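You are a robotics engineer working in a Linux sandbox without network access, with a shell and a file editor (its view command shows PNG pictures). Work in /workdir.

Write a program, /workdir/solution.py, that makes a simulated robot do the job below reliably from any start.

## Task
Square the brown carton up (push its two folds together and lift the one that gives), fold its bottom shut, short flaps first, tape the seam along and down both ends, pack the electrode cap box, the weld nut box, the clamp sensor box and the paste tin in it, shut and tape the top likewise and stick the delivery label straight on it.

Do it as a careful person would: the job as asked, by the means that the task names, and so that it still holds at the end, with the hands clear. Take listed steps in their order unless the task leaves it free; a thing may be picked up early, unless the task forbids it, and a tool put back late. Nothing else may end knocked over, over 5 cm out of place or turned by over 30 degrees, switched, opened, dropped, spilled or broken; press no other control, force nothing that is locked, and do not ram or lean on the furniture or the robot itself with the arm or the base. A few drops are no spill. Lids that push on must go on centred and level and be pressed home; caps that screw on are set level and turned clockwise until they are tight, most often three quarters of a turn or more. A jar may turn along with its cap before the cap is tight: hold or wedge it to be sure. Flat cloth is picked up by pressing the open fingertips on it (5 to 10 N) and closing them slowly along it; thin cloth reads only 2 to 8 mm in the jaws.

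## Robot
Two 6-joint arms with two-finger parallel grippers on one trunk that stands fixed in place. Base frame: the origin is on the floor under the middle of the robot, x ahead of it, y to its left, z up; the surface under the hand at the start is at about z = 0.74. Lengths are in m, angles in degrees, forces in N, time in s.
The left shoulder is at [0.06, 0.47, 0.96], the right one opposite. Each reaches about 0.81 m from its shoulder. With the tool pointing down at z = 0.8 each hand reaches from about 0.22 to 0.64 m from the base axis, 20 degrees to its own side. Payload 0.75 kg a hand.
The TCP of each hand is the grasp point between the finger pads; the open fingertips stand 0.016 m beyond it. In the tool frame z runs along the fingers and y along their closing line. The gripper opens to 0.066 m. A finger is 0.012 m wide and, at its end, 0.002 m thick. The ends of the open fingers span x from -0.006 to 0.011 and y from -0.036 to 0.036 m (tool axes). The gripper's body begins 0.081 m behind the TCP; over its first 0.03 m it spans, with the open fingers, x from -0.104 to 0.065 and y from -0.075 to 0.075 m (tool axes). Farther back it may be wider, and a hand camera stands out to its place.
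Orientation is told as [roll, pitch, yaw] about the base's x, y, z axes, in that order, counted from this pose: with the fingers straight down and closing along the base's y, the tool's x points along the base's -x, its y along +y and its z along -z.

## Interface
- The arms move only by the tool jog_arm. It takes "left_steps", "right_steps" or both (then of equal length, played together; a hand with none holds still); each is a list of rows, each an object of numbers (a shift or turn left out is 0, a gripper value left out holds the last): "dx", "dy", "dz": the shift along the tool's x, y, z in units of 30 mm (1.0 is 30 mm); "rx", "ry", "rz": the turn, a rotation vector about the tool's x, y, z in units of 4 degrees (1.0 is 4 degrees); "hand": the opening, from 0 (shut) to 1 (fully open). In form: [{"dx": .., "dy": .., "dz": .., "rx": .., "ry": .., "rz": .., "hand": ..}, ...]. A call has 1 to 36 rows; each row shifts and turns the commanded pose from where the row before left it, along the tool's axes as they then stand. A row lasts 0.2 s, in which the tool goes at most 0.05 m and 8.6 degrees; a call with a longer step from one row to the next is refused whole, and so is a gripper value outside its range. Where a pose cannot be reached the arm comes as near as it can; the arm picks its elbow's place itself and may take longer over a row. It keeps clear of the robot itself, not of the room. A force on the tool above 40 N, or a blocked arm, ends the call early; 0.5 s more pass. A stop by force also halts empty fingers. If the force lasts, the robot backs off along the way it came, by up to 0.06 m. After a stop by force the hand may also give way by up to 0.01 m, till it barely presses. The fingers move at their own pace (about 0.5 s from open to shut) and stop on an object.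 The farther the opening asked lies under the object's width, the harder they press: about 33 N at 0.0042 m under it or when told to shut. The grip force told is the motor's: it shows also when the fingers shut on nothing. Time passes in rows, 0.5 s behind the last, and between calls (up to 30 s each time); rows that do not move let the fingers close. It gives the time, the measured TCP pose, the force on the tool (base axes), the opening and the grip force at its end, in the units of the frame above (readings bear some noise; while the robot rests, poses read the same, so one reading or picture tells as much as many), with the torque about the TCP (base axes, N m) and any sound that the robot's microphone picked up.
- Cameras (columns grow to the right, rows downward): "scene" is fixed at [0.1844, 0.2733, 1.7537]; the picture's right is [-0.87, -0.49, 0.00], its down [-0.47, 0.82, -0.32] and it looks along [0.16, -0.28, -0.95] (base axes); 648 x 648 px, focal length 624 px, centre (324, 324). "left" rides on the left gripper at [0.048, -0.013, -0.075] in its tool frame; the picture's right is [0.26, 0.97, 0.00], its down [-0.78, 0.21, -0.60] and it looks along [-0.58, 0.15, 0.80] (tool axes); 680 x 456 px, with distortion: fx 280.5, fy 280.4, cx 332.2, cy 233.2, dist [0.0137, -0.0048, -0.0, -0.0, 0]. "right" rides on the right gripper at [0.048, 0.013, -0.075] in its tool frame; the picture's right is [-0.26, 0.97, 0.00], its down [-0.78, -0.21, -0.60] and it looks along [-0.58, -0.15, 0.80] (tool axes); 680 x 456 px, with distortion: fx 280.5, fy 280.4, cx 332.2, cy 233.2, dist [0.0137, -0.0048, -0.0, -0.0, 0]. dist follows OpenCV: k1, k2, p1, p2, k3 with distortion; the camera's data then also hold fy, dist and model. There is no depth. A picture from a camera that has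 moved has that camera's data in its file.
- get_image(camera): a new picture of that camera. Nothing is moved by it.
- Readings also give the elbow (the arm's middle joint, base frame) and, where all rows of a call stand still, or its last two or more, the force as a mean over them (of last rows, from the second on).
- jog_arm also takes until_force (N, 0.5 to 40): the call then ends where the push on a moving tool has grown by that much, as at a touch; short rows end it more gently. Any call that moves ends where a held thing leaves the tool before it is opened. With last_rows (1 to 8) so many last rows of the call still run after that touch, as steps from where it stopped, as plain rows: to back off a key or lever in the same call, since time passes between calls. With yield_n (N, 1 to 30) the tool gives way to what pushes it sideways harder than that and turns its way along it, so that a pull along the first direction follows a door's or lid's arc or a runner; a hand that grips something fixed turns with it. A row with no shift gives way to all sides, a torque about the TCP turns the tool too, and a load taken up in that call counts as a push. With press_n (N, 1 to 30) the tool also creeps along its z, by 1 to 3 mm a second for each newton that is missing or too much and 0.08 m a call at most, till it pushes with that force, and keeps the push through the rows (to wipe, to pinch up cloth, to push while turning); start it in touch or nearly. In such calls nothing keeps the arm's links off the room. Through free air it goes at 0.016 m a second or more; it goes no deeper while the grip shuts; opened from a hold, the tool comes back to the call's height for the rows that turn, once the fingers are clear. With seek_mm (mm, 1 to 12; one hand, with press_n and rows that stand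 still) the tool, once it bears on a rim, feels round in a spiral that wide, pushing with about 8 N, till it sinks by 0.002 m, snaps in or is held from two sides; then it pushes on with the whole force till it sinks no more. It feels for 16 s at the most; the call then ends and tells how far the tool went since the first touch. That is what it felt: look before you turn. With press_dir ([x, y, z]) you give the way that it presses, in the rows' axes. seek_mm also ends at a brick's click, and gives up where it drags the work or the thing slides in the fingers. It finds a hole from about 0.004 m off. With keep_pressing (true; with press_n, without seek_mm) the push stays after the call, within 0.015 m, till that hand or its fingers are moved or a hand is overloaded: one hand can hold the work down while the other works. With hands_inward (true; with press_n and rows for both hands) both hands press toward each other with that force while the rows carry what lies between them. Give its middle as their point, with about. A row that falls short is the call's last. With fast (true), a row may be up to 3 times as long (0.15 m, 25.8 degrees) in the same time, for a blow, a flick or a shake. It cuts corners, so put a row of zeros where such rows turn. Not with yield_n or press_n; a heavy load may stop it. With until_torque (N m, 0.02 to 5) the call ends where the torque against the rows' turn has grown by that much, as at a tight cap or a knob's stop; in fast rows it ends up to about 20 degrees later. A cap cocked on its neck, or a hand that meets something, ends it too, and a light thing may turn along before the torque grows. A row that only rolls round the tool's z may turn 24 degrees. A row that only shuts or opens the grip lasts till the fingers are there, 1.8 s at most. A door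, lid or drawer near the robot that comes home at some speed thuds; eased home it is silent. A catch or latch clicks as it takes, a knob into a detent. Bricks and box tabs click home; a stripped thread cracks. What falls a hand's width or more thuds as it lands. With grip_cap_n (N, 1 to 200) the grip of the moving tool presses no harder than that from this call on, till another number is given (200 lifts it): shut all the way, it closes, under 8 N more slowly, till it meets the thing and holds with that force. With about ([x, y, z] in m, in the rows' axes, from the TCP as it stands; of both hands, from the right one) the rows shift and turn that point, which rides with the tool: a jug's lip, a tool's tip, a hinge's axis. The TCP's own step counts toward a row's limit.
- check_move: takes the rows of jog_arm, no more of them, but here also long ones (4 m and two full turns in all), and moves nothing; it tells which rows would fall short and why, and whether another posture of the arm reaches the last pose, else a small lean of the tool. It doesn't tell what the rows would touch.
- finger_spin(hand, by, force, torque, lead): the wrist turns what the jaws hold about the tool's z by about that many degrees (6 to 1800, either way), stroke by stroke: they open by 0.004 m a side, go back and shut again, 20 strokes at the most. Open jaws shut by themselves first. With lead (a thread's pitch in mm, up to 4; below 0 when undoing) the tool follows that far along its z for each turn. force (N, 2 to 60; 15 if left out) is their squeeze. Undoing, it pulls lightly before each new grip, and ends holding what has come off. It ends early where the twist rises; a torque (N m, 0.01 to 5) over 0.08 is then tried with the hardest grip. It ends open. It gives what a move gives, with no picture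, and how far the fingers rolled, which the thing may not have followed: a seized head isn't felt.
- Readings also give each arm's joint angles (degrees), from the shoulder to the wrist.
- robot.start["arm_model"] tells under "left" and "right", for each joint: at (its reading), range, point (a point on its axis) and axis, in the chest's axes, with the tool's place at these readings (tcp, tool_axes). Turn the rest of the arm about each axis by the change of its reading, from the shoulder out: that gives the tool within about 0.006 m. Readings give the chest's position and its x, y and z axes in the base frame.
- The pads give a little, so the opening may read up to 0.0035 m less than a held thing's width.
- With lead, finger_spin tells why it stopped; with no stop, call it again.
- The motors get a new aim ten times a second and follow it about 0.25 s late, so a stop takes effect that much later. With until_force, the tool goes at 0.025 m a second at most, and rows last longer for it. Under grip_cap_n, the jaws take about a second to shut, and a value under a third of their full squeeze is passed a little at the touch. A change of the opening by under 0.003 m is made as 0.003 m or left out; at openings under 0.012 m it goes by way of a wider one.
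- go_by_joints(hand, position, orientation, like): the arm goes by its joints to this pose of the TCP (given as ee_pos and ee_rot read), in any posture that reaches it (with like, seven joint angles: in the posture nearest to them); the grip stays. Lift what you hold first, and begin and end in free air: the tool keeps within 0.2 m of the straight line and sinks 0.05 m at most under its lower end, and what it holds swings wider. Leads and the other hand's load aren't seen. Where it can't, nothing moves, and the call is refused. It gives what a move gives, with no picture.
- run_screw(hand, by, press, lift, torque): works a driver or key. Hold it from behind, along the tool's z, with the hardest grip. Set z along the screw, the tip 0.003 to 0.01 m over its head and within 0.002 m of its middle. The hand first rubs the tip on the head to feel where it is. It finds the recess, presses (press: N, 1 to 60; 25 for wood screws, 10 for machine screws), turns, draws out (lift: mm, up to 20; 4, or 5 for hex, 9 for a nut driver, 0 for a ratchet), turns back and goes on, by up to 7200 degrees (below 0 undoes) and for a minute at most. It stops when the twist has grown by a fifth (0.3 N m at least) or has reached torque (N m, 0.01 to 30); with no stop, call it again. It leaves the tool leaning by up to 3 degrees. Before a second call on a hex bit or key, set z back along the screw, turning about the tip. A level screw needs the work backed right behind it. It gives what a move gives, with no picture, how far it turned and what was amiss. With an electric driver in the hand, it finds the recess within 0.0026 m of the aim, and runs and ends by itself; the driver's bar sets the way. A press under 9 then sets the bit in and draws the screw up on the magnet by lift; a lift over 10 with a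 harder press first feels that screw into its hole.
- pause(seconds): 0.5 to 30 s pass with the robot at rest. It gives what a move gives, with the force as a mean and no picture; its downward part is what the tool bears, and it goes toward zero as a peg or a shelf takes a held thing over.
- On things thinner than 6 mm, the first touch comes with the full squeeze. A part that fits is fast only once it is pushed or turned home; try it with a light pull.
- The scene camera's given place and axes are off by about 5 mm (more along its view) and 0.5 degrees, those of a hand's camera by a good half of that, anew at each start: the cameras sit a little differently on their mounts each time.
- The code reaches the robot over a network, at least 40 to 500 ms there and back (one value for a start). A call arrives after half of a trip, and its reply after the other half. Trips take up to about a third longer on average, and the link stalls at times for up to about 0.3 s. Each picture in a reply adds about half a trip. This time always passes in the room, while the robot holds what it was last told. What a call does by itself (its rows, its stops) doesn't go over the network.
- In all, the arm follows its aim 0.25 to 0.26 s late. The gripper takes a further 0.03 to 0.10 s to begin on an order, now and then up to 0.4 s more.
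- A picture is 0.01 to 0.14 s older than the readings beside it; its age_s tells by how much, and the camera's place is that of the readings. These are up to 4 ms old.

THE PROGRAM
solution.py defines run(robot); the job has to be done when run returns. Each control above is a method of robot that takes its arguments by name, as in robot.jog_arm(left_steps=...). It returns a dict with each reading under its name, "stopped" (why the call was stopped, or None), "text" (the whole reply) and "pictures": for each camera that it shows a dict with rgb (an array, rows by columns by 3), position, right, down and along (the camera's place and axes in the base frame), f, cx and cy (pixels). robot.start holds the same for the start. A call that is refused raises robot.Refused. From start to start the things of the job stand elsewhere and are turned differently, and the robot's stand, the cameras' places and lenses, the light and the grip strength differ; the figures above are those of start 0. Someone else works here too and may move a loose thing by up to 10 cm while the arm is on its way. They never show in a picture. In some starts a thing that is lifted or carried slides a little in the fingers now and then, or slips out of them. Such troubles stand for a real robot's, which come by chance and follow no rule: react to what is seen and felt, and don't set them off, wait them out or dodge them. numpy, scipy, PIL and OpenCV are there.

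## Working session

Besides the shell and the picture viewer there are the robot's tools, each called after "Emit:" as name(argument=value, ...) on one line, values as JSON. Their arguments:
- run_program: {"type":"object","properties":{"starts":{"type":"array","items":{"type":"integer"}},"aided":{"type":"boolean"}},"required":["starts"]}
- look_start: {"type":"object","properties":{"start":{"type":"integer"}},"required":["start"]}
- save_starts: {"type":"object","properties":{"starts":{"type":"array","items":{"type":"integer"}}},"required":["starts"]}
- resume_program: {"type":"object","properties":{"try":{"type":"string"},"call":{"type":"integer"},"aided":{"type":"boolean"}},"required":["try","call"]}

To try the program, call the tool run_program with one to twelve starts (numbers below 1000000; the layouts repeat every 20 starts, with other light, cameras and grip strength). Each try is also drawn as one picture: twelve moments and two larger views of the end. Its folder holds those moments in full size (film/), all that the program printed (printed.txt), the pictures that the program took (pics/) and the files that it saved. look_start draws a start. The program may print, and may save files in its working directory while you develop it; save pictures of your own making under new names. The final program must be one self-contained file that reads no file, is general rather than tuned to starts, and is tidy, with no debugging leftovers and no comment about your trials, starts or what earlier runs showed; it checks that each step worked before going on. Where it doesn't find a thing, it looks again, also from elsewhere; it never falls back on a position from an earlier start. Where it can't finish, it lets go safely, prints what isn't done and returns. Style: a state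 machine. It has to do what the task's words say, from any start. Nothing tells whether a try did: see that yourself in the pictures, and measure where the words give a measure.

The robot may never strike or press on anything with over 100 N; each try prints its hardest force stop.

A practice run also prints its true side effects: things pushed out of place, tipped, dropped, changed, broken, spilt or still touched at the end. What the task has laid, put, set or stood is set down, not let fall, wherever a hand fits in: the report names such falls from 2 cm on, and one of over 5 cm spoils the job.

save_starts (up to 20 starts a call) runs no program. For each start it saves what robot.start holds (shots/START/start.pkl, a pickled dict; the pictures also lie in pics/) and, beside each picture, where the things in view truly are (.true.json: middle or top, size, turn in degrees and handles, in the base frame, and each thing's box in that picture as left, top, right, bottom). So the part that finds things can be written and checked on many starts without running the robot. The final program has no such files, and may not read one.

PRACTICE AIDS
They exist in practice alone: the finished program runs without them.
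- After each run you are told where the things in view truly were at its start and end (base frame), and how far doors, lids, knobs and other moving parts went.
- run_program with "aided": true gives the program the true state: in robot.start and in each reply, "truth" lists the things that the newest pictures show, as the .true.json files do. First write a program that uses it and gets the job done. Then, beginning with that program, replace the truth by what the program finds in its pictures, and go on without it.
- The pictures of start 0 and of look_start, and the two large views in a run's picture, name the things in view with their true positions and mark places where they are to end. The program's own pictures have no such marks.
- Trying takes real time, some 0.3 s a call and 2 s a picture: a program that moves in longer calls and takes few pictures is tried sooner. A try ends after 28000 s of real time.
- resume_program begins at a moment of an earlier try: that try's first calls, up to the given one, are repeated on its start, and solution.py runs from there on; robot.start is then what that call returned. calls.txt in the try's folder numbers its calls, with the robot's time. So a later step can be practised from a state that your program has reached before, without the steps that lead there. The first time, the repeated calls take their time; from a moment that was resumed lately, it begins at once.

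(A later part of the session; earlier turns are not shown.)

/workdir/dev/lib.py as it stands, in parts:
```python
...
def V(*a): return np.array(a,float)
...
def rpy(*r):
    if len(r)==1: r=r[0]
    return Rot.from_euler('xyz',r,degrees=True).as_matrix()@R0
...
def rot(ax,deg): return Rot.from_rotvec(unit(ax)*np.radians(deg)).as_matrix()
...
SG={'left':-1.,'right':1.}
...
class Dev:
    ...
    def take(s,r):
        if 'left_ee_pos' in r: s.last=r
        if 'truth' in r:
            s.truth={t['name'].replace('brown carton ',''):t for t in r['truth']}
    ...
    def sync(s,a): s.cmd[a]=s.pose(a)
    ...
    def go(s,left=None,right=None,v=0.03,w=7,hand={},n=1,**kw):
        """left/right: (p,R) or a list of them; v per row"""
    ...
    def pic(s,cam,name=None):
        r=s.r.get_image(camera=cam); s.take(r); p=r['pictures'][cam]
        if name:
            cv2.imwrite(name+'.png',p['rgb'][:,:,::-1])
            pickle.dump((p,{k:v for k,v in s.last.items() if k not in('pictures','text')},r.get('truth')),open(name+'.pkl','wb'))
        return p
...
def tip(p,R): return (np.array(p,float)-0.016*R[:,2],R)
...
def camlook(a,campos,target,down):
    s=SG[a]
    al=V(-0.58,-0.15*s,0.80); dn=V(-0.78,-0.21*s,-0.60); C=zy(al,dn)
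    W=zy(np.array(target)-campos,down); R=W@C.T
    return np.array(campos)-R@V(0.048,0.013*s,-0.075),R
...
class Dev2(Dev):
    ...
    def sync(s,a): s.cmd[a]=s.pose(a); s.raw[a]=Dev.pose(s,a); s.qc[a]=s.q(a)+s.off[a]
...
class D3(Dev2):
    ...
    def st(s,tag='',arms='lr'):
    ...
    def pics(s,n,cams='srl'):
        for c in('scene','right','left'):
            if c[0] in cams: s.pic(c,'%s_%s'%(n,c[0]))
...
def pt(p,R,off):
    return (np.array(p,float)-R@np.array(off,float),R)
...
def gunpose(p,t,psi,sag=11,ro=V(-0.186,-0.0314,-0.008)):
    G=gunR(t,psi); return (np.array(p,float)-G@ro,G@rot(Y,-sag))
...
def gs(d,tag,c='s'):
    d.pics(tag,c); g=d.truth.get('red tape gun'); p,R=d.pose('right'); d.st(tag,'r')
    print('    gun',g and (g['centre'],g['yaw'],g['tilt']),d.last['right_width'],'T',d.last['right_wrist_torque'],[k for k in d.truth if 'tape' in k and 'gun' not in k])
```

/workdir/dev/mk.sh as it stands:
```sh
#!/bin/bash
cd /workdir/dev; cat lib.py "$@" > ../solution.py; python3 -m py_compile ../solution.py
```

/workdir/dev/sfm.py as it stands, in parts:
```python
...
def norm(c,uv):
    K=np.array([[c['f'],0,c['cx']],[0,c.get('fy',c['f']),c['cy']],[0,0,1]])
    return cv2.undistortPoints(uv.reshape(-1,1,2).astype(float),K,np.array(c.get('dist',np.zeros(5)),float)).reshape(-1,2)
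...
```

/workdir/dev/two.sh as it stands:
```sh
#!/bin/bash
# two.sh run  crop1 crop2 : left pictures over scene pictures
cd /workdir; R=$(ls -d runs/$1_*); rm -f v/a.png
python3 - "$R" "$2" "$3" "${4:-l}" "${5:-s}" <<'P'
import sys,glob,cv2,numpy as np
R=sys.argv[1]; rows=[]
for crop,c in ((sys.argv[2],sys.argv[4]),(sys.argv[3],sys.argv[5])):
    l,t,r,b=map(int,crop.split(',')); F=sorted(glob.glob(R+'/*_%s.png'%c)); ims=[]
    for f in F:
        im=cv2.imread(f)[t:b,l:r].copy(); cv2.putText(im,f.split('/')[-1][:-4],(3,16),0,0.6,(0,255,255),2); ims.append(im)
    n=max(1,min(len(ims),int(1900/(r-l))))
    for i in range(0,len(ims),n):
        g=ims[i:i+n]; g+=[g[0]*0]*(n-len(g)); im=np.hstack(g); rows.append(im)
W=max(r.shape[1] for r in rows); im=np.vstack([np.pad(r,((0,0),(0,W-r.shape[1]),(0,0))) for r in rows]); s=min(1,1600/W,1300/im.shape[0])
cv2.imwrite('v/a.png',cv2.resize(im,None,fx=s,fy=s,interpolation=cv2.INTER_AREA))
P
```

View /workdir/v/a.png

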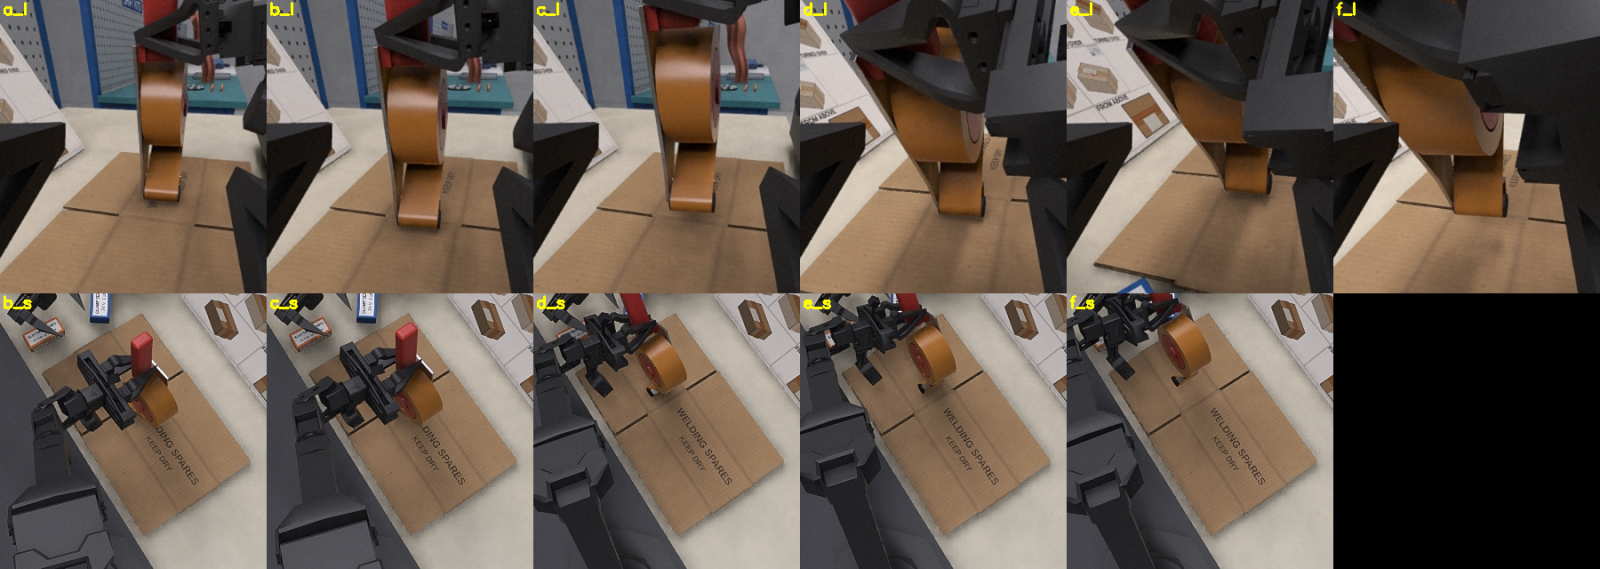

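```bash
cd /workdir/dev; cat > e7.py <<'E'
def run(robot):
    d=D3(robot,7,16)
    d.go(left=camlook('left',V(0.30,0.22,1.02),V(0.34,-0.25,0.76),-Z),right=gunpose((0.335,-0.20,0.82),Y,-38))
    d.go(right=gunpose((0.335,-0.20,0.754),Y,-38),v=0.008); gs(d,'a','')
    d.take(robot.pause(seconds=2))
    d.go(right=gunpose((0.335,-0.14,0.754),Y,-38),v=0.008); gs(d,'b','')
    d.go(right=gunpose((0.335,-0.10,0.83),Y,-10),v=0.015); gs(d,'c','sl')
    d.go(right=[gunpose((0.335,-0.28,0.82),Y,55),gunpose((0.335,-0.28,0.754),Y,55)],v=0.015); gs(d,'d','')
    d.go(right=gunpose((0.335,-0.20,0.754),Y,55),v=0.008); gs(d,'e','l')
    d.go(right=gunpose((0.335,-0.19,0.84),Y,55),v=0.015); gs(d,'f','sl')
    d.go(right=[gunpose((0.335,-0.12,0.84),Y,10),gunpose((0.335,-0.12,0.754),Y,10)],v=0.015)
    d.go(right=gunpose((0.335,-0.22,0.754),Y,10),v=0.008); gs(d,'g','')
    d.go(right=gunpose((0.335,-0.25,0.84),Y,10),v=0.015); gs(d,'h','sl')
E
./mk.sh e7.py
```

```text
(no output)
```

Emit:
resume_program(try="016_start7", call=11, aided=true)

```text
start 7: the program ran to its end; ended at 56 s after 18 calls; force stops 0; side effects: spares gun is still touched; picture: runs/019_start7/film.png
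truly, at the start (base frame, m): brown carton middle [0.335, -0.165, 0.742], turned -90.0 degrees; electrode cap box middle [0.25, 0.025, 0.754], turned -2.0 degrees; brown carton inside top [0.29, -0.165, 0.828], turned -90.0 degrees; weld nut box middle [0.396, 0.162, 0.759], turned -178.0 degrees; clamp sensor box middle [0.402, 0.024, 0.757], turned 55.0 degrees; paste tin middle [0.276, 0.214, 0.758], turned 58.0 degrees; delivery label middle [0.5, 0.075, 0.815], turned -90.0 degrees; brown carton back top flap middle [0.429, -0.335, 0.752], turned to 0.0 degrees (shut 90.0, open 0.0); brown carton back wall middle [0.335, -0.335, 0.752], turned to 178.0 degrees (shut 90.0, open 0.0); leaflet middle [0.669, -0.27, 0.873], turned -90.0 degrees; brown carton front top flap middle [0.429, -0.165, 0.742], turned to 0.0 degrees (shut 90.0, open 0.0); brown carton left top flap middle [0.425, -0.13, 0.749], turned to 0.0 degrees (shut 90.0, open 0.0); brown carton left wall middle [0.335, -0.13, 0.749], turned to 2.0 degrees (shut 90.0, open 0.0); brown carton back bottom flap middle [0.241, -0.335, 0.752], turned to 0.0 degrees (shut 90.0, open 0.0); red tape gun middle [0.374, -0.566, 0.769], turned 10.0 degrees; brown carton front bottom flap middle [0.241, -0.165, 0.742], turned to 0.0 degrees (shut 90.0, open 0.0)
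truly, at the end (base frame, m): brown carton middle [0.335, -0.165, 0.742], turned -90.0 degrees; electrode cap box middle [0.25, 0.025, 0.754], turned -2.0 degrees; brown carton inside top [0.29, -0.165, 0.828], turned -90.0 degrees; weld nut box middle [0.396, 0.162, 0.759], turned -178.0 degrees; clamp sensor box middle [0.402, 0.024, 0.757], turned 55.0 degrees; paste tin middle [0.276, 0.214, 0.758], turned 58.0 degrees; delivery label middle [0.5, 0.075, 0.815], turned -90.0 degrees; red tape gun middle [0.333, -0.275, 0.98], turned -93.0 degrees; brown carton back wall middle [0.335, -0.335, 0.752], turned to 178.0 degrees (shut 90.0, open 0.0); brown carton back top flap middle [0.429, -0.335, 0.752], turned to 0.0 degrees (shut 90.0, open 0.0); brown carton left wall middle [0.335, -0.13, 0.749], turned to 2.0 degrees (shut 90.0, open 0.0); brown carton back bottom flap middle [0.241, -0.335, 0.752], turned to 0.0 degrees (shut 90.0, open 0.0); brown carton front top flap middle [0.429, -0.165, 0.742], turned to 0.0 degrees (shut 90.0, open 0.0); label feeder middle [0.526, 0.075, 0.777], turned -90.0 degrees; brown carton left top flap middle [0.425, -0.13, 0.749], turned to 0.0 degrees (shut 90.0, open 0.0); brown carton front bottom flap middle [0.241, -0.165, 0.742], turned to 0.0 degrees (shut 90.0, open 0.0)
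truly, parts that move: brown carton back top flap turns from 90 (shut) to 0 (open) degrees: 0 at the start, 0 to 0 on the way, 0 at the end; brown carton back wall turns from 90 (shut) to 0 (open) degrees: 178 at the start, 178 to 178 on the way, 178 at the end; brown carton front top flap turns from 90 (shut) to 0 (open) degrees: 0 at the start, 0 to 0 on the way, 0 at the end; brown carton left top flap turns from 90 (shut) to 0 (open) degrees: 0 at the start, 0 to 0 on the way, 0 at the end; brown carton left wall turns from 90 (shut) to 0 (open) degrees: 2 at the start, 2 to 2 on the way, 2 at the end; brown carton back bottom flap turns from 90 (shut) to 0 (open) degrees: 0 at the start, 0 to 0 on the way, 0 at the end; brown carton front bottom flap turns from 90 (shut) to 0 (open) degrees: 0 at the start, 0 to 0 on the way, 0 at the end; brown carton left bottom flap turns from 90 (shut) to 0 (open) degrees: 0 at the start, 0 to 0 on the way, 0 at the end
a t26 R[346,-342,886] F[-3,-3,10] CNone None None  Lw:2
    gun ([0.339, -0.329, 0.841], 90.0, 92) 0.0217 T [0.32, 0.41, -0.17] []
b t31 R[345,-282,885] F[-2,-6,1] CNone None None  Lw:2
    gun ([0.337, -0.27, 0.841], 93.0, 90) 0.0216 T [0.3, -0.25, 0.09] []
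c t34 R[343,-166,996] F[1,0,-12] C[0.335,-0.165,0.742] -90.0 0  Lw:2
    gun ([0.335, -0.179, 0.951], 106.0, 88) 0.0216 T [0.08, 0.03, 0.26] []
d t39 R[345,-147,890] F[-2,-6,7] C[0.335,-0.165,0.743] -90.0 0  Lw:2
    gun ([0.337, -0.196, 0.883], -92.0, 87) 0.0217 T [-0.44, 0.21, -0.03] []
e t42 R[346,-69,888] F[-1,-11,6] C[0.335,-0.165,0.742] -90.0 0  Lw:2
    gun ([0.339, -0.118, 0.881], -92.0, 87) 0.0216 T [-0.51, 0.13, 0.22] []
f t44 R[344,-59,954] F[1,0,-12] C[0.335,-0.165,0.742] -90.0 0  Lw:2
    gun ([0.336, -0.107, 0.946], -93.0, 87) 0.0216 T [0.35, 0.06, 0.36] []
g t52 R[343,-211,954] F[1,9,5] C[0.335,-0.165,0.742] -90.0 0  Lw:2
    gun ([0.335, -0.233, 0.909], -98.0, 89) 0.0216 T [0.56, -0.23, -0.24] []
h t54 R[341,-248,1024] F[1,7,-9] C[0.335,-0.165,0.742] -90.0 0  Lw:2
    gun ([0.333, -0.275, 0.98], -93.0, 90) 0.0216 T [0.08, -0.35, -0.12] []
```

```bash
cd /workdir; dev/two.sh 019 180,50,480,330 220,250,520,560
```

```text
(no output)
```

View /workdir/v/a.png

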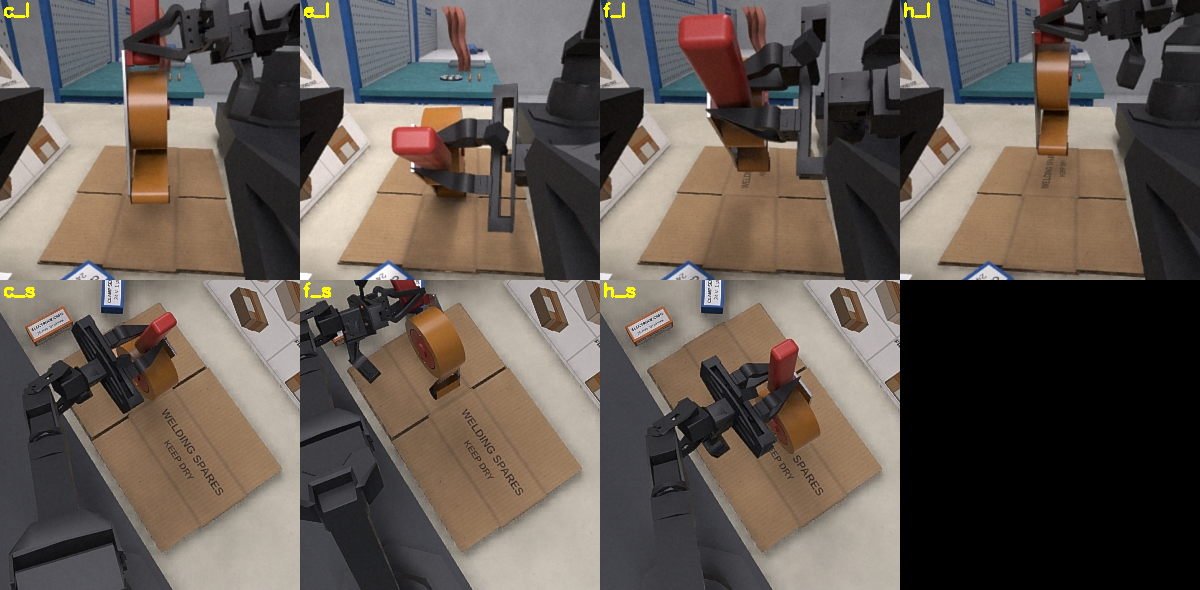

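```bash
cd /workdir/dev; cat > e8.py <<'E'
def run(robot):
    d=D3(robot,7,12)
    d.pic('scene'); d.st('start')
    c=np.array(d.truth['brown carton']['centre']); x=c[0]-0.003; yl=c[1]+0.122; yr=c[1]-0.122
    print([ (k,u['pivot']) for k,u in d.truth.items() if k.endswith('wall')])
    L=lambda dy,z,a: tip((x,yl+dy/1000,z),rpy(-a,0,0))
    Rr=lambda dy,z,a: tip((x,yr+dy/1000,z),rpy(a,0,0))
    d.go(left=L(2,0.77,60),right=Rr(3,0.895,30),v=0.01); d.st(1)
    d.go(left=L(2,0.80,68),right=Rr(3,0.89,55),v=0.01); d.st(2)
    d.go(left=L(0,0.835,80),right=Rr(3,0.885,75),v=0.01); d.st(3)
    d.go(left=L(2,0.865,90),right=Rr(0,0.87,90),v=0.01,hand={'left':1}); d.st(4)
    d.go(left=L(2,0.865,90),right=Rr(0,0.865,90),v=0.01,hand={'right':1},n=3); d.st(5)
    d.go(left=L(-7,0.865,90),right=Rr(9,0.865,90),v=0.003); d.st(6)
    d.pics('a','s')
    d.go(left=L(-7,0.95,90),right=Rr(9,0.95,90),v=0.015); d.st(7)
    for a in (30,60,90):
        Q=rot(Y,a)
        d.go(left=tip((x,yl-0.007,0.95),Q@rpy(-90,0,0)),right=tip((x,yr+0.009,0.95),Q@rpy(90,0,0)),w=5); d.st(a)
    d.pics('b','s')
    d.go(left=tip((x+0.04,yl-0.007,0.90),rot(X,25)@Q@rpy(-90,0,0)),right=tip((x+0.04,yr+0.009,0.90),rot(X,-25)@Q@rpy(90,0,0)),w=5,v=0.015); d.st('tilt')
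    d.go(left=tip((x+0.04,yl-0.007,0.873),d.cmd['left'][1]),right=tip((x+0.04,yr+0.009,0.873),d.cmd['right'][1]),w=5,v=0.006); d.st('down')
    d.pics('c','srl')
    d.go(left=tip((x+0.04,yl+0.035,0.88),d.cmd['left'][1]),right=tip((x+0.04,yr-0.035,0.88),d.cmd['right'][1]),w=5,v=0.006); d.st('free')
    d.pics('d','s'); d.st('free')
E
./mk.sh e8.py
```

```text
(no output)
```

Emit:
resume_program(try="012_start7", call=17, aided=true)

```text
start 7: the program ran to its end; ended at 54 s after 20 calls; force stops 0; side effects: none; picture: runs/020_start7/film.png
truly, at the start (base frame, m): brown carton middle [0.335, -0.165, 0.742], turned -90.0 degrees; electrode cap box middle [0.25, 0.025, 0.754], turned -2.0 degrees; brown carton inside top [0.29, -0.165, 0.828], turned -90.0 degrees; weld nut box middle [0.396, 0.162, 0.759], turned -178.0 degrees; clamp sensor box middle [0.402, 0.024, 0.757], turned 55.0 degrees; paste tin middle [0.276, 0.214, 0.758], turned 58.0 degrees; delivery label middle [0.5, 0.075, 0.815], turned -90.0 degrees; brown carton back top flap middle [0.429, -0.335, 0.752], turned to 0.0 degrees (shut 90.0, open 0.0); brown carton back wall middle [0.335, -0.335, 0.752], turned to 178.0 degrees (shut 90.0, open 0.0); leaflet middle [0.669, -0.27, 0.873], turned -90.0 degrees; brown carton front top flap middle [0.429, -0.165, 0.742], turned to 0.0 degrees (shut 90.0, open 0.0); brown carton left top flap middle [0.425, -0.13, 0.749], turned to 0.0 degrees (shut 90.0, open 0.0); brown carton left wall middle [0.335, -0.13, 0.749], turned to 2.0 degrees (shut 90.0, open 0.0); brown carton back bottom flap middle [0.241, -0.335, 0.752], turned to 0.0 degrees (shut 90.0, open 0.0); red tape gun middle [0.374, -0.566, 0.769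], turned 10.0 degrees; brown carton front bottom flap middle [0.241, -0.165, 0.742], turned to 0.0 degrees (shut 90.0, open 0.0)
truly, at the end (base frame, m): brown carton middle [0.432, -0.073, 0.862], turned -91.0 degrees; electrode cap box middle [0.25, 0.025, 0.754], turned -2.0 degrees; weld nut box middle [0.396, 0.162, 0.759], turned -178.0 degrees; paste tin middle [0.276, 0.214, 0.758], turned 58.0 degrees; delivery label middle [0.5, 0.075, 0.815], turned -90.0 degrees; brown carton left top flap middle [0.343, -0.013, 0.8], turned to 0.1 degrees (shut 90.0, open 0.0); brown carton front top flap middle [0.338, -0.072, 0.861], turned to 1.2 degrees (shut 90.0, open 0.0); brown carton left wall middle [0.433, -0.014, 0.8], turned to 43.2 degrees (shut 90.0, open 0.0); brown carton right top flap middle [0.339, -0.255, 0.803], turned to 0.1 degrees (shut 90.0, open 0.0); brown carton right wall middle [0.429, -0.257, 0.803], turned to 43.2 degrees (shut 90.0, open 0.0); brown carton left bottom flap middle [0.523, -0.016, 0.8], turned to 0.1 degrees (shut 90.0, open 0.0); brown carton front bottom flap middle [0.526, -0.075, 0.862], turned to 0.2 degrees (shut 90.0, open 0.0); brown carton right bottom flap middle [0.519, -0.258, 0.803], turned to 0.0 degrees (shut 90.0, open 0.0); label feeder middle [0.526, 0.075, 0.777], turned -90.0 degrees; brown carton back top flap middle [0.336, -0.196, 0.742], turned to 0.8 degrees (shut 90.0, open 0.0); brown carton back wall middle [0.43, -0.197, 0.742], turned to 136.8 degrees (shut 90.0, open 0.0)
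truly, parts that move: brown carton back top flap turns from 90 (shut) to 0 (open) degrees: 0 at the start, 0 to 0.8 on the way, 0.8 at the end; brown carton back wall turns from 90 (shut) to 0 (open) degrees: 178 at the start, 71.3 to 178 on the way, 136.8 at the end; brown carton front top flap turns from 90 (shut) to 0 (open) degrees: 0 at the start, 0 to 1.2 on the way, 1.2 at the end; brown carton left top flap turns from 90 (shut) to 0 (open) degrees: 0 at the start, 0 to 0.1 on the way, 0.1 at the end; brown carton left wall turns from 90 (shut) to 0 (open) degrees: 2 at the start, 2 to 108.7 on the way, 43.2 at the end; brown carton back bottom flap turns from 90 (shut) to 0 (open) degrees: 0 at the start, 0 to 1.2 on the way, 1.2 at the end; brown carton front bottom flap turns from 90 (shut) to 0 (open) degrees: 0 at the start, 0 to 0.2 on the way, 0.2 at the end; brown carton right wall turns from 90 (shut) to 0 (open) degrees: 2.6 at the start, 2.6 to 108.7 on the way, 43.2 at the end
start t27 L[334,-24,752] F[7,-6,-4] R[328,-286,918] F[-5,-8,2] C[0.341,-0.157,0.742] -92.0 0  Lw:89
[('left wall', [0.344, -0.039, 0.914]), ('right wall', [0.337, -0.277, 0.744]), ('back wall', [0.337, -0.279, 0.914])]
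1 t29 L[335,-23,780] F[0,-2,2] R[341,-285,911] F[4,-1,4] C[0.345,-0.158,0.758] -90.0 7  Lw:98
2 t31 L[336,-17,793] F[7,-6,-12] R[342,-290,902] F[2,0,3] C[0.347,-0.151,0.765] -90.0 11  Lw:98
3 t33 L[339,-18,830] F[6,-4,-6] R[341,-292,892] F[-1,-1,3] C[0.344,-0.152,0.804] -93.0 21  Lw:99
4 t34 L[340,-17,867] F[0,2,3] R[338,-294,872] F[-7,0,5] C[0.345,-0.136,0.837] -93.0 35  Lw:100
5 t36 L[340,-17,867] F[1,0,2] R[338,-295,868] F[-6,-1,6] C[0.332,-0.142,0.852] -99.0 39  Lw:100
6 t37 L[342,-22,867] F[-5,9,6] R[341,-288,869] F[-3,-3,3] C[0.335,-0.146,0.851] -99.0 38  Lw:107
7 t40 L[342,-25,942] F[8,-7,-8] R[342,-287,948] F[9,-1,-8] C[0.327,-0.145,0.98] -115.0 121  Lw:109
30 t42 L[342,-24,942] F[4,-4,-6] R[341,-287,949] F[5,-1,-7] C[0.313,-0.145,0.984] -115.0 123  Lw:108
60 t44 L[339,-26,942] F[4,-5,-5] R[340,-286,950] F[4,0,-7] C[0.432,-0.084,0.872] -91.0 180  Kt:1 Lw:48
90 t46 L[339,-26,942] F[4,-4,-6] R[339,-286,950] F[2,0,-3] C[0.432,-0.084,0.872] -91.0 180  Kt:1 Lw:48
tilt t48 L[375,-27,904] F[-5,5,0] R[376,-284,905] F[-2,0,-7] C[0.432,-0.084,0.872] -91.0 180  Kt:1 Ft:1 Lw:48
down t50 L[378,-28,885] F[-3,2,4] R[379,-284,884] F[-2,-1,4] C[0.432,-0.084,0.872] -91.0 180  Kt:1 Ft:1 Lw:48
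free t54 L[378,13,879] F[9,-8,-6] R[377,-326,885] F[-4,2,-3] C[0.432,-0.073,0.862] -91.0 180  Kb:1 Kt:1 Ft:1 Lw:43
free t54 L[378,13,879] F[9,-8,-6] R[377,-326,885] F[-4,2,-3] C[0.432,-0.073,0.862] -91.0 180  Kb:1 Kt:1 Ft:1 Lw:43
```

```bash
cd /workdir; dev/two.sh 020 0,0,680,456 200,150,620,600 '[lr]'
```

```text
(no output)
```

View /workdir/v/a.png

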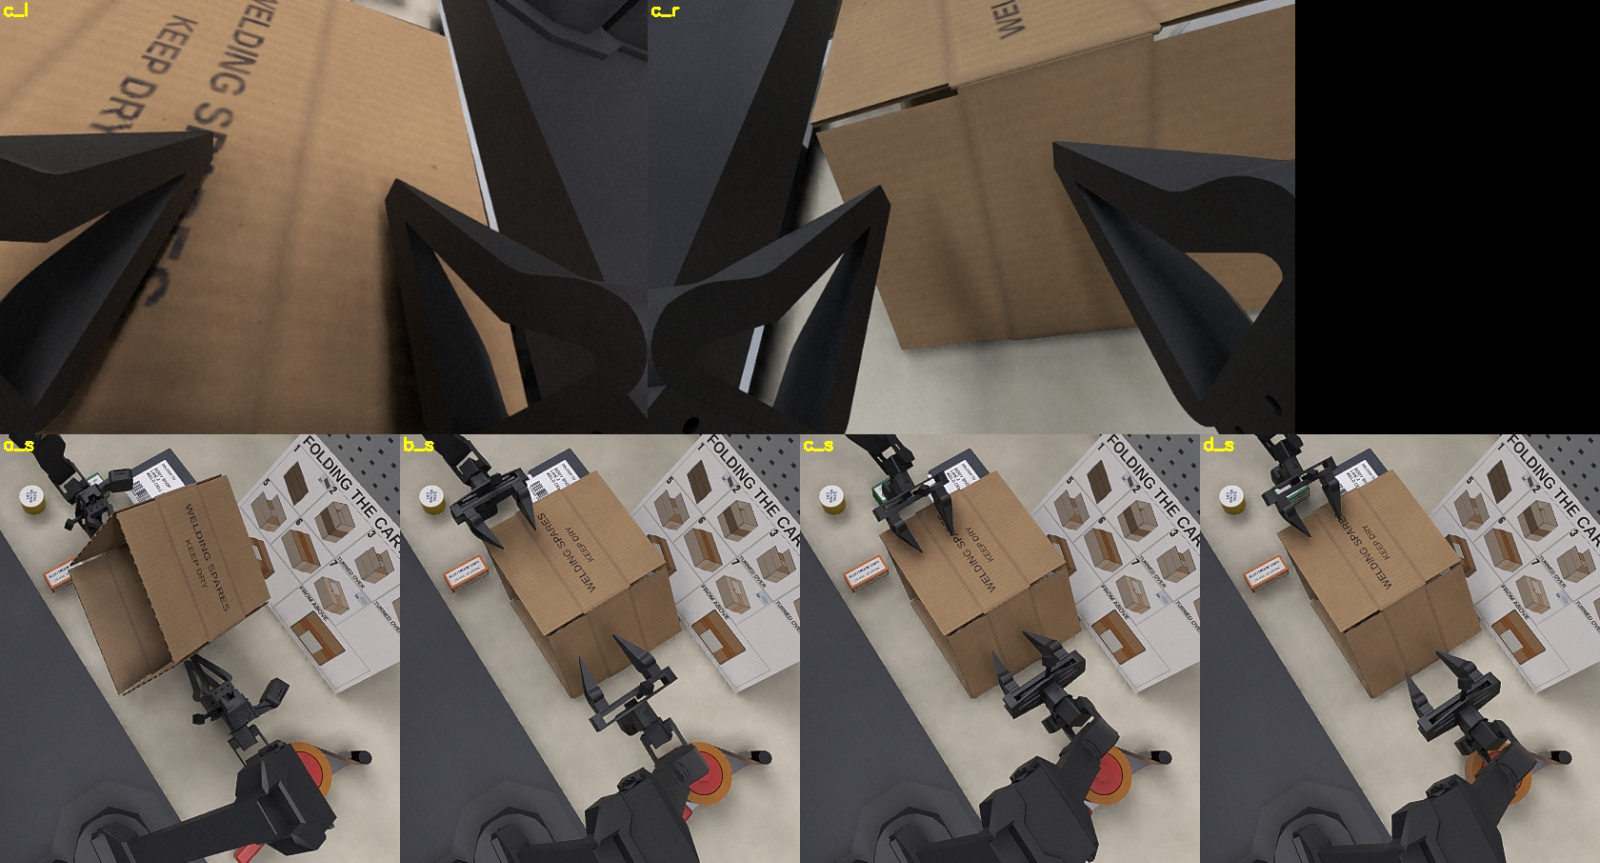

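```bash
cd /workdir/dev; cat >> lib.py <<'E'
def fing(p,R,h,s):
    """pose with the tip of the finger on tool side s at p, for opening h"""
    return pt(p,R,(0,s*(0.033*h+0.001),0.016))
def playh(d,T,**kw):
    """T: arm -> list of (p,R,hand)"""
    args={}
    for a,P in T.items():
        rows=d.rows(a,[x[:2] for x in P])
        for r,x in zip(rows,P): r['hand']=float(x[2])
        args[a+'_steps']=rows; d.cmd[a]=P[-1][:2]
    r=d.r.jog_arm(**args,**kw); d.take(r)
    if r['stopped']:
        print('STOPPED',r['stopped'])
        for a in SG: d.sync(a)
    d.hist.append(copy.deepcopy((r['time'],d.cmd,d.raw,d.qc))); pickle.dump(d.hist,open('cmdlog.pkl','wb'))
E
cat > e8.py <<'E'
def run(robot):
    d=D3(robot,7,12)
    d.pic('scene'); d.st('start')
    d.go(left=(d.cmd['left'][0]+V(0,-0.03,0),None),right=(d.cmd['right'][0]+V(0,-0.028,0),None),v=0.008); d.st('shift')
    c=np.array(d.truth['brown carton']['centre']); x=c[0]-0.003; yl=c[1]+0.122; yr=c[1]-0.122
    L=lambda dy,z,a: tip((x,yl+dy/1000,z),rpy(-a,0,0))
    d.go(left=L(20,0.755,42),v=0.01); d.st(0)
    d.go(left=[L(25,0.80,55),L(25,0.865,90)],v=0.02,hand={'left':1}); d.st(1)
    d.go(left=L(1,0.865,90),v=0.006); d.st(2)
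    P=V(x,yr+0.001,0.902)
    d.go(right=fing(P,rpy(30,0,0),0,1),v=0.01); d.st(3)
    d.go(right=fing(P,rpy(65,0,0),0,1),v=0.01); d.st(3)
    playh(d,{'right':[fing(P,rpy(65,0,0),h,1)+(h,) for h in np.linspace(0.1,1,10)]}); d.st(4)
    d.go(right=fing(P,rpy(90,0,0),1,1),v=0.01); d.st(5)
    Rr=lambda dy,z,a: tip((x,yr+dy/1000,z),rpy(a,0,0))
    d.go(left=L(-7,0.865,90),right=Rr(9,0.866,90),v=0.003); d.st(6)
    d.pics('a','s')
    d.go(left=L(-7,0.95,90),right=Rr(9,0.95,90),v=0.015); d.st(7)
    for a in (30,60,90):
        Q=rot(Y,a)
        d.go(left=tip((x,yl-0.007,0.95),Q@rpy(-90,0,0)),right=tip((x,yr+0.009,0.95),Q@rpy(90,0,0)),w=5); d.st(a)
    d.pics('b','s')
    d.go(left=tip((x+0.04,yl-0.007,0.90),rot(X,25)@Q@rpy(-90,0,0)),right=tip((x+0.04,yr+0.009,0.90),rot(X,-25)@Q@rpy(90,0,0)),w=5,v=0.015); d.st('tilt')
    d.go(left=tip((x+0.04,yl-0.007,0.873),d.cmd['left'][1]),right=tip((x+0.04,yr+0.009,0.873),d.cmd['right'][1]),w=5,v=0.006); d.st('down')
    d.pics('c','srl')
    d.go(left=tip((x+0.04,yl+0.035,0.88),d.cmd['left'][1]),right=tip((x+0.04,yr-0.035,0.88),d.cmd['right'][1]),w=5,v=0.006); d.st('free')
    d.pics('d','s'); d.st('free')
E
./mk.sh e8.py
```

```text
(no output)
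```

Emit:
resume_program(try="012_start7", call=17, aided=true)

```text
start 7: the program ran to its end; ended at 62 s after 23 calls; force stops 0; side effects: none; picture: runs/021_start7/film.png
truly, at the start (base frame, m): brown carton middle [0.335, -0.165, 0.742], turned -90.0 degrees; electrode cap box middle [0.25, 0.025, 0.754], turned -2.0 degrees; brown carton inside top [0.29, -0.165, 0.828], turned -90.0 degrees; weld nut box middle [0.396, 0.162, 0.759], turned -178.0 degrees; clamp sensor box middle [0.402, 0.024, 0.757], turned 55.0 degrees; paste tin middle [0.276, 0.214, 0.758], turned 58.0 degrees; delivery label middle [0.5, 0.075, 0.815], turned -90.0 degrees; brown carton back top flap middle [0.429, -0.335, 0.752], turned to 0.0 degrees (shut 90.0, open 0.0); brown carton back wall middle [0.335, -0.335, 0.752], turned to 178.0 degrees (shut 90.0, open 0.0); leaflet middle [0.669, -0.27, 0.873], turned -90.0 degrees; brown carton front top flap middle [0.429, -0.165, 0.742], turned to 0.0 degrees (shut 90.0, open 0.0); brown carton left top flap middle [0.425, -0.13, 0.749], turned to 0.0 degrees (shut 90.0, open 0.0); brown carton left wall middle [0.335, -0.13, 0.749], turned to 2.0 degrees (shut 90.0, open 0.0); brown carton back bottom flap middle [0.241, -0.335, 0.752], turned to 0.0 degrees (shut 90.0, open 0.0); red tape gun middle [0.374, -0.566, 0.769], turned 10.0 degrees; brown carton front bottom flap middle [0.241, -0.165, 0.742], turned to 0.0 degrees (shut 90.0, open 0.0)
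truly, at the end (base frame, m): brown carton middle [0.323, -0.115, 0.762], turned -86.0 degrees; electrode cap box middle [0.25, 0.025, 0.754], turned -2.0 degrees; brown carton inside top [0.279, -0.132, 0.847], turned -86.0 degrees; weld nut box middle [0.396, 0.162, 0.759], turned -178.0 degrees; clamp sensor box middle [0.404, 0.025, 0.757], turned 56.0 degrees; paste tin middle [0.276, 0.214, 0.758], turned 58.0 degrees; delivery label middle [0.5, 0.075, 0.815], turned -90.0 degrees; brown carton left top flap middle [0.41, -0.071, 0.812], turned to 0.2 degrees (shut 90.0, open 0.0); brown carton left wall middle [0.32, -0.077, 0.812], turned to 27.8 degrees (shut 90.0, open 0.0); brown carton back wall middle [0.334, -0.277, 0.819], turned to 152.2 degrees (shut 90.0, open 0.0); brown carton back top flap middle [0.427, -0.271, 0.818], turned to 0.1 degrees (shut 90.0, open 0.0); brown carton right wall middle [0.336, -0.315, 0.768], turned to 27.8 degrees (shut 90.0, open 0.0); brown carton right top flap middle [0.426, -0.309, 0.768], turned to 0.0 degrees (shut 90.0, open 0.0); brown carton front top flap middle [0.416, -0.109, 0.762], turned to 0.6 degrees (shut 90.0, open 0.0); brown carton back bottom flap middle [0.24, -0.283, 0.818], turned to 0.1 degrees (shut 90.0, open 0.0); brown carton left bottom flap middle [0.231, -0.083, 0.812], turned to 0.1 degrees (shut 90.0, open 0.0)
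truly, parts that move: brown carton back top flap turns from 90 (shut) to 0 (open) degrees: 0 at the start, 0 to 0.1 on the way, 0.1 at the end; brown carton back wall turns from 90 (shut) to 0 (open) degrees: 178 at the start, 87.7 to 178 on the way, 152.2 at the end; brown carton front top flap turns from 90 (shut) to 0 (open) degrees: 0 at the start, 0 to 0.6 on the way, 0.6 at the end; brown carton left top flap turns from 90 (shut) to 0 (open) degrees: 0 at the start, 0 to 0.2 on the way, 0.2 at the end; brown carton left wall turns from 90 (shut) to 0 (open) degrees: 2 at the start, 2 to 92.3 on the way, 27.8 at the end; brown carton back bottom flap turns from 90 (shut) to 0 (open) degrees: 0 at the start, 0 to 0.1 on the way, 0.1 at the end; brown carton front bottom flap turns from 90 (shut) to 0 (open) degrees: 0 at the start, 0 to 0.6 on the way, 0.6 at the end; brown carton right wall turns from 90 (shut) to 0 (open) degrees: 89.4 at the start, 27.8 to 92.3 on the way, 27.8 at the end
start t27 L[334,-24,752] F[7,-6,-4] R[328,-286,918] F[-5,-8,2] C[0.341,-0.157,0.742] -92.0 0  Lw:89
shift t29 L[329,-52,757] F[-7,11,5] R[327,-309,917] F[8,5,3] C[0.338,-0.185,0.744] -91.0 1  Lw:92
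0 t30 L[335,-30,753] F[8,-9,-11] R[327,-309,917] F[7,5,1] C[0.341,-0.163,0.743] -92.0 0  Lw:83
1 t33 L[334,-25,868] F[-2,2,5] R[327,-310,917] F[5,2,1] C[0.344,-0.13,0.806] -91.0 33  Lw:37
2 t34 L[334,-46,867] F[-6,8,6] R[327,-310,917] F[5,3,1] C[0.344,-0.128,0.8] -91.0 29  Lw:30
3 t36 L[335,-46,867] F[-4,7,6] R[338,-314,918] F[4,1,2] C[0.344,-0.128,0.801] -91.0 29  Lw:30
3 t38 L[335,-46,868] F[-4,6,5] R[338,-320,911] F[2,0,4] C[0.344,-0.128,0.801] -91.0 29  Lw:30
4 t41 L[335,-46,867] F[-4,5,5] R[337,-332,882] F[-2,1,3] C[0.344,-0.128,0.801] -91.0 29  Lw:30
5 t43 L[335,-47,867] F[-3,5,4] R[336,-321,871] F[-6,0,5] C[0.344,-0.128,0.801] -91.0 29  Lw:30
6 t44 L[335,-53,867] F[-5,9,6] R[337,-313,870] F[-4,-1,4] C[0.343,-0.13,0.802] -91.0 30  Lw:30
7 t47 L[336,-55,940] F[8,-8,-9] R[338,-313,949] F[8,-1,-8] C[0.343,-0.145,0.831] -91.0 47  Lw:46
30 t49 L[337,-55,940] F[8,-8,-10] R[337,-313,950] F[3,0,-4] C[0.332,-0.149,0.832] -88.0 48  Lw:47
60 t51 L[337,-55,940] F[5,-6,-5] R[337,-313,950] F[2,0,-4] C[0.324,-0.121,0.783] -87.0 20  Lw:31
90 t53 L[336,-55,941] F[3,-4,-5] R[337,-313,951] F[4,-2,-5] C[0.323,-0.115,0.762] -86.0 10  Lw:28
tilt t56 L[372,-55,905] F[-6,7,1] R[373,-312,904] F[-1,0,-8] C[0.323,-0.115,0.762] -86.0 10  Lw:28
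down t57 L[375,-56,885] F[-4,4,4] R[377,-312,884] F[-2,-1,4] C[0.323,-0.115,0.762] -86.0 10  Lw:28
free t61 L[374,-15,877] F[8,-10,-8] R[375,-353,887] F[-6,1,-2] C[0.323,-0.115,0.762] -86.0 10  Lw:28
free t61 L[374,-15,877] F[8,-10,-8] R[375,-353,887] F[-6,1,-2] C[0.323,-0.115,0.762] -86.0 10  Lw:28
```

```bash
cd /workdir; dev/two.sh 021 0,0,680,456 200,150,620,600 '[lr]'
```

```text
(no output)
```

View /workdir/v/a.png

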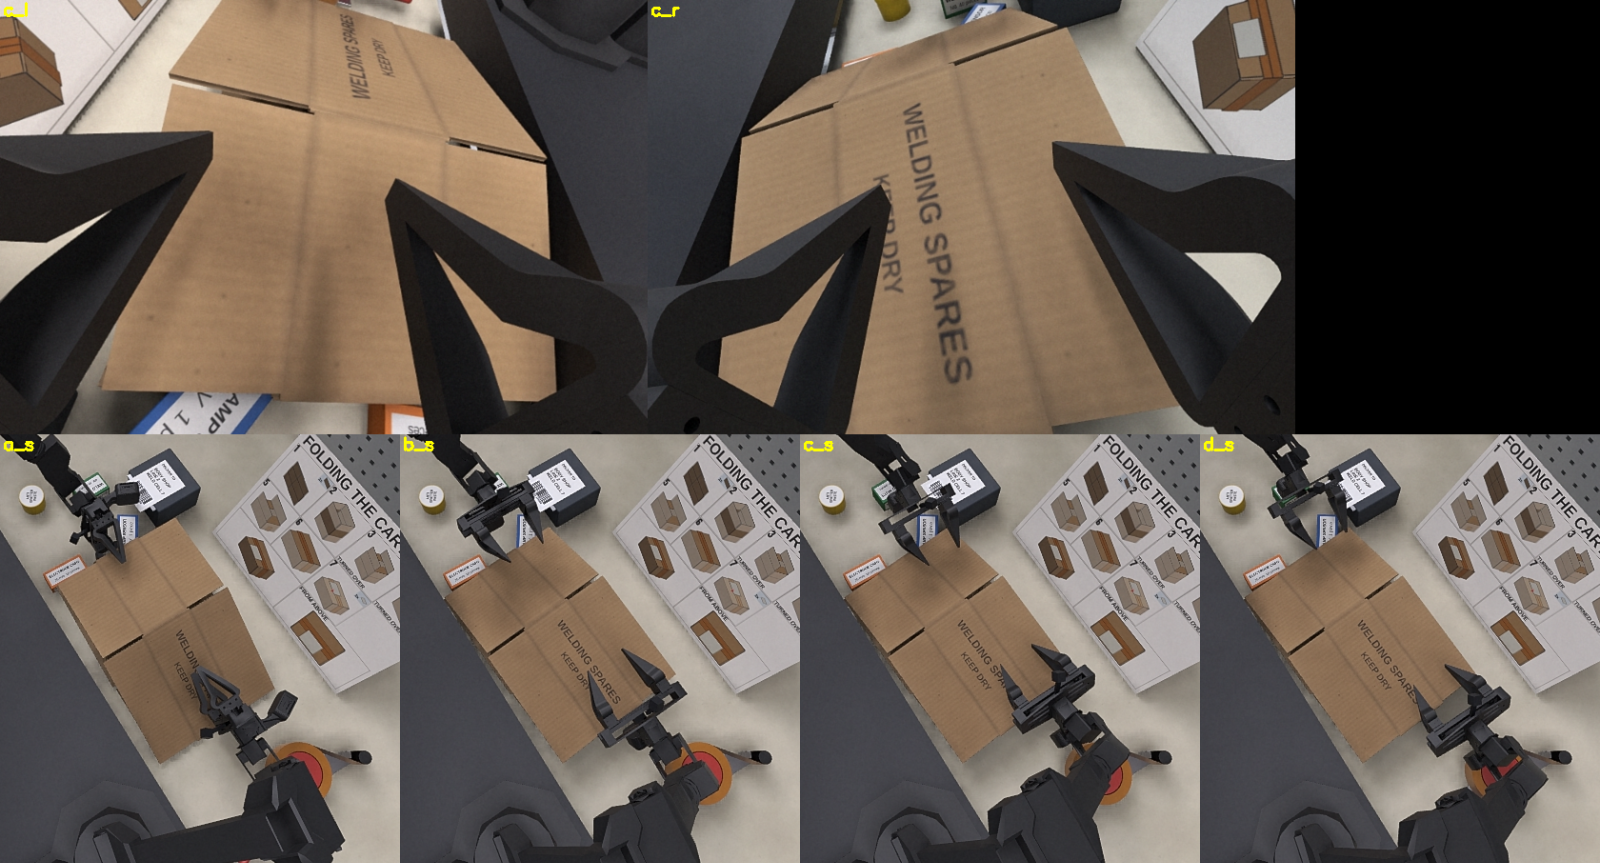

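```bash
cd /workdir/dev; cat > lay.py <<'E'
from lib import *
import glob
def layout(s):
    T={}
    for f in glob.glob('/workdir/shots/%d/pics/*.true.json'%s):
        t=json.load(open(f)); t=t if isinstance(t,list) else t.get('things',t)
        for u in t: T[u['name'].replace('brown carton ','')]=u
    return T
if __name__=='__main__':
  for s in range(20):
    T=layout(s); c=T['brown carton']; a=np.radians(c['yaw']); e=-V(np.cos(a),np.sin(a),0); f=np.cross(e,Z); o=np.array(c['centre']); A=o+0.12*e
    loc=lambda p:(int(1000*(np.array(p)-A)@f),int(1000*(np.array(p)-A)@e))
    w=A+0.2*(0.57*e+0.82*Z)+0.016*Z
    t='%2d A(%.2f,%.2f) yaw%4d reach %.3f size%s'%(s,A[0],A[1],c['yaw']+90,np.linalg.norm(w-V(.06,.47,.96)),c['size'][:2] if c['size'][:2]!=[.24,.101] else '')
    for k,n in (('red tape gun','gun'),('leaflet','leaf'),('label feeder','feed'),('electrode cap box','cap'),('weld nut box','nut'),('clamp sensor box','clamp'),('paste tin','tin')):
        t+=' %s%s'%(n,(loc(T[k]['centre'])+((int(T[k]['yaw']),) if n in('gun','leaf') else ())) if k in T else '-')
    print(t.replace(', ',','))
E
python3 lay.py
```

```text
 0 A(0.41,0.03) yaw -14 reach 0.503 size gun- leaf- feed(59,272) cap(-141,105) nut(-179,283) clamp(-45,84) tin(121,78)
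 1 A(0.42,-0.05) yaw -13 reach 0.560 size gun- leaf- feed(153,125) cap(-129,241) nut(-171,83) clamp(-10,149) tin(40,263)
 2 A(0.34,-0.06) yaw  -3 reach 0.503 size gun- leaf- feed(281,106) cap(-49,188) nut(-18,47) clamp(84,87) tin(45,294)
 3 A(0.52,-0.03) yaw -12 reach 0.625 size gun- leaf- feed(125,145) cap(-200,61) nut(-77,68) clamp(-75,203) tin(-162,208)
 4 A(0.39,0.00) yaw   0 reach 0.480 size gun- leaf- feed(190,120) cap(88,266) nut(-49,265) clamp(53,100) tin(183,-25)
 5 A(0.39,-0.10) yaw   0 reach 0.557 size gun- leaf(333,-225,-90) feed- cap(-85,70) nut(-29,265) clamp(42,156) tin(66,255)
 6 A(0.38,-0.02) yaw -11 reach 0.515 size gun- leaf- feed(130,139) cap(-139,64) nut(-100,224) clamp(7,94) tin(-51,328)
 7 A(0.34,-0.05) yaw   0 reach 0.488 size gun(38,-520,10) leaf(334,-225,-90) feed- cap(-85,70) nut(61,207) clamp(67,69) tin(-58,259)
 8 A(0.45,-0.07) yaw   6 reach 0.567 size gun- leaf- feed(204,90) cap(27,81) nut(-75,293) clamp(-22,190) tin(130,302)
 9 A(0.39,-0.08) yaw  -2 reach 0.553 size gun- leaf- feed(183,126) cap(-119,115) nut(-159,259) clamp(6,162) tin(5,324)
10 A(0.42,-0.08) yaw -12 reach 0.584 size gun- leaf- feed(120,166) cap(-165,81) nut(-163,190) clamp(-35,111) tin(-43,226)
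11 A(0.37,-0.03) yaw  -9 reach 0.512 size gun- leaf(263,-151,-89) feed- cap(-134,77) nut(-158,154) clamp(-2,148) tin(-138,304)
12 A(0.41,-0.10) yaw  -2 reach 0.575 size gun- leaf(312,-203,-97) feed(134,116) cap(0,65) nut(78,285) clamp(-137,165) tin(-89,240)Traceback (most recent call last):
  File "/workdir/dev/lay.py", line 11, in <module>
    T=layout(s); c=T['brown carton']; a=np.radians(c['yaw']); e=-V(np.cos(a),np.sin(a),0); f=np.cross(e,Z); o=np.array(c['centre']); A=o+0.12*e
                   ~^^^^^^^^^^^^^^^^
KeyError: 'brown carton'
```

```bash
cd /workdir/dev; sed -i "s/    T=layout(s); c=T\['brown carton'\]/    T=layout(s)\n    if 'brown carton' not in T: print(s,{k:v['centre'][:2] for k,v in T.items() if 'wall' in k}); continue\n    c=T['brown carton']/" lay.py; python3 lay.py | tail -7
```

```text
13 {'left wall': [0.303, -0.09], 'back wall': [0.36, -0.287]}
14 A(0.37,-0.14) yaw   6 reach 0.580 size gun- leaf- feed(207,256) cap(-62,139) nut(-37,247) clamp(37,76) tin(62,265)
15 A(0.38,-0.04) yaw  -6 reach 0.522 size gun- leaf- feed(204,115) cap(23,146) nut(-80,245) clamp(62,58) tin(32,289)
16 A(0.43,0.00) yaw   0 reach 0.515 size gun- leaf- feed- cap(-56,259) nut(-80,155) clamp(42,37) tin(71,214)
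17 {'left wall': [0.289, -0.033], 'back wall': [0.318, -0.236]}
18 A(0.32,-0.05) yaw  14 reach 0.470 size gun- leaf- feed(248,103) cap(-2,111) nut(248,228) clamp(133,222) tin(58,349)
19 A(0.30,-0.05) yaw  25 reach 0.460 size gun- leaf- feed(286,166) cap(25,94) nut(64,205) clamp(162,40) tin(180,314)
```

```bash
cd /workdir/dev; cat > e8.py <<'E'
def run(robot):
    d=D3(robot,7,12)
    d.pic('scene'); d.st('start')
    d.go(left=(d.cmd['left'][0]+V(0,-0.06,0),None),right=(d.cmd['right'][0]+V(0,-0.058,0),None),v=0.008); d.st('shift')
    T=d.truth; x=0.328; yB=T['brown carton']['centre'][1]-0.12
    p,R=d.cmd['right']; C=np.array(T['back wall']['pivot']); C[0]=p[0]; off=R.T@(C+V(0,-0.002,0.002)-p); print(off,C,yB)
    def R_(a,lean,dz):
        c=V(x,yB-0.17*np.cos(np.radians(a)),0.7435+0.17*np.sin(np.radians(a)))
        return pt(c+V(0,-0.002,0.002-dz/1000),rpy(-lean,0,0),off)
    d.go(right=R_(93,30,0),w=5); d.st('lean')
    d.go(right=R_(96,30,4),n=2); d.st('press')
    d.go(left=(d.cmd['left'][0]+V(0,0.03,0.003),None),v=0.01); d.st('left off')
    d.go(left=[(d.cmd['left'][0]+V(0,0.01,0.05),None),(V(0.3,0.1,0.9),rpy(-30,0,0))],v=0.02); d.st('left away')
    for a in (105,115,125,135,145):
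        d.go(right=R_(a,30,4),v=0.008); d.st(a)
    d.pics('a','sl')
    for a in (135,120,105,90):
        d.go(right=R_(a,30,0),v=0.008); d.st(a)
    d.go(right=(d.cmd['right'][0]+V(0,-0.03,0.03),None),v=0.008); d.st('free')
    d.go(right=(d.cmd['right'][0]+V(0,-0.1,0.03),None)); d.pics('b','sl'); d.st('free')
E
./mk.sh e8.py
```

```text
(no output)
```

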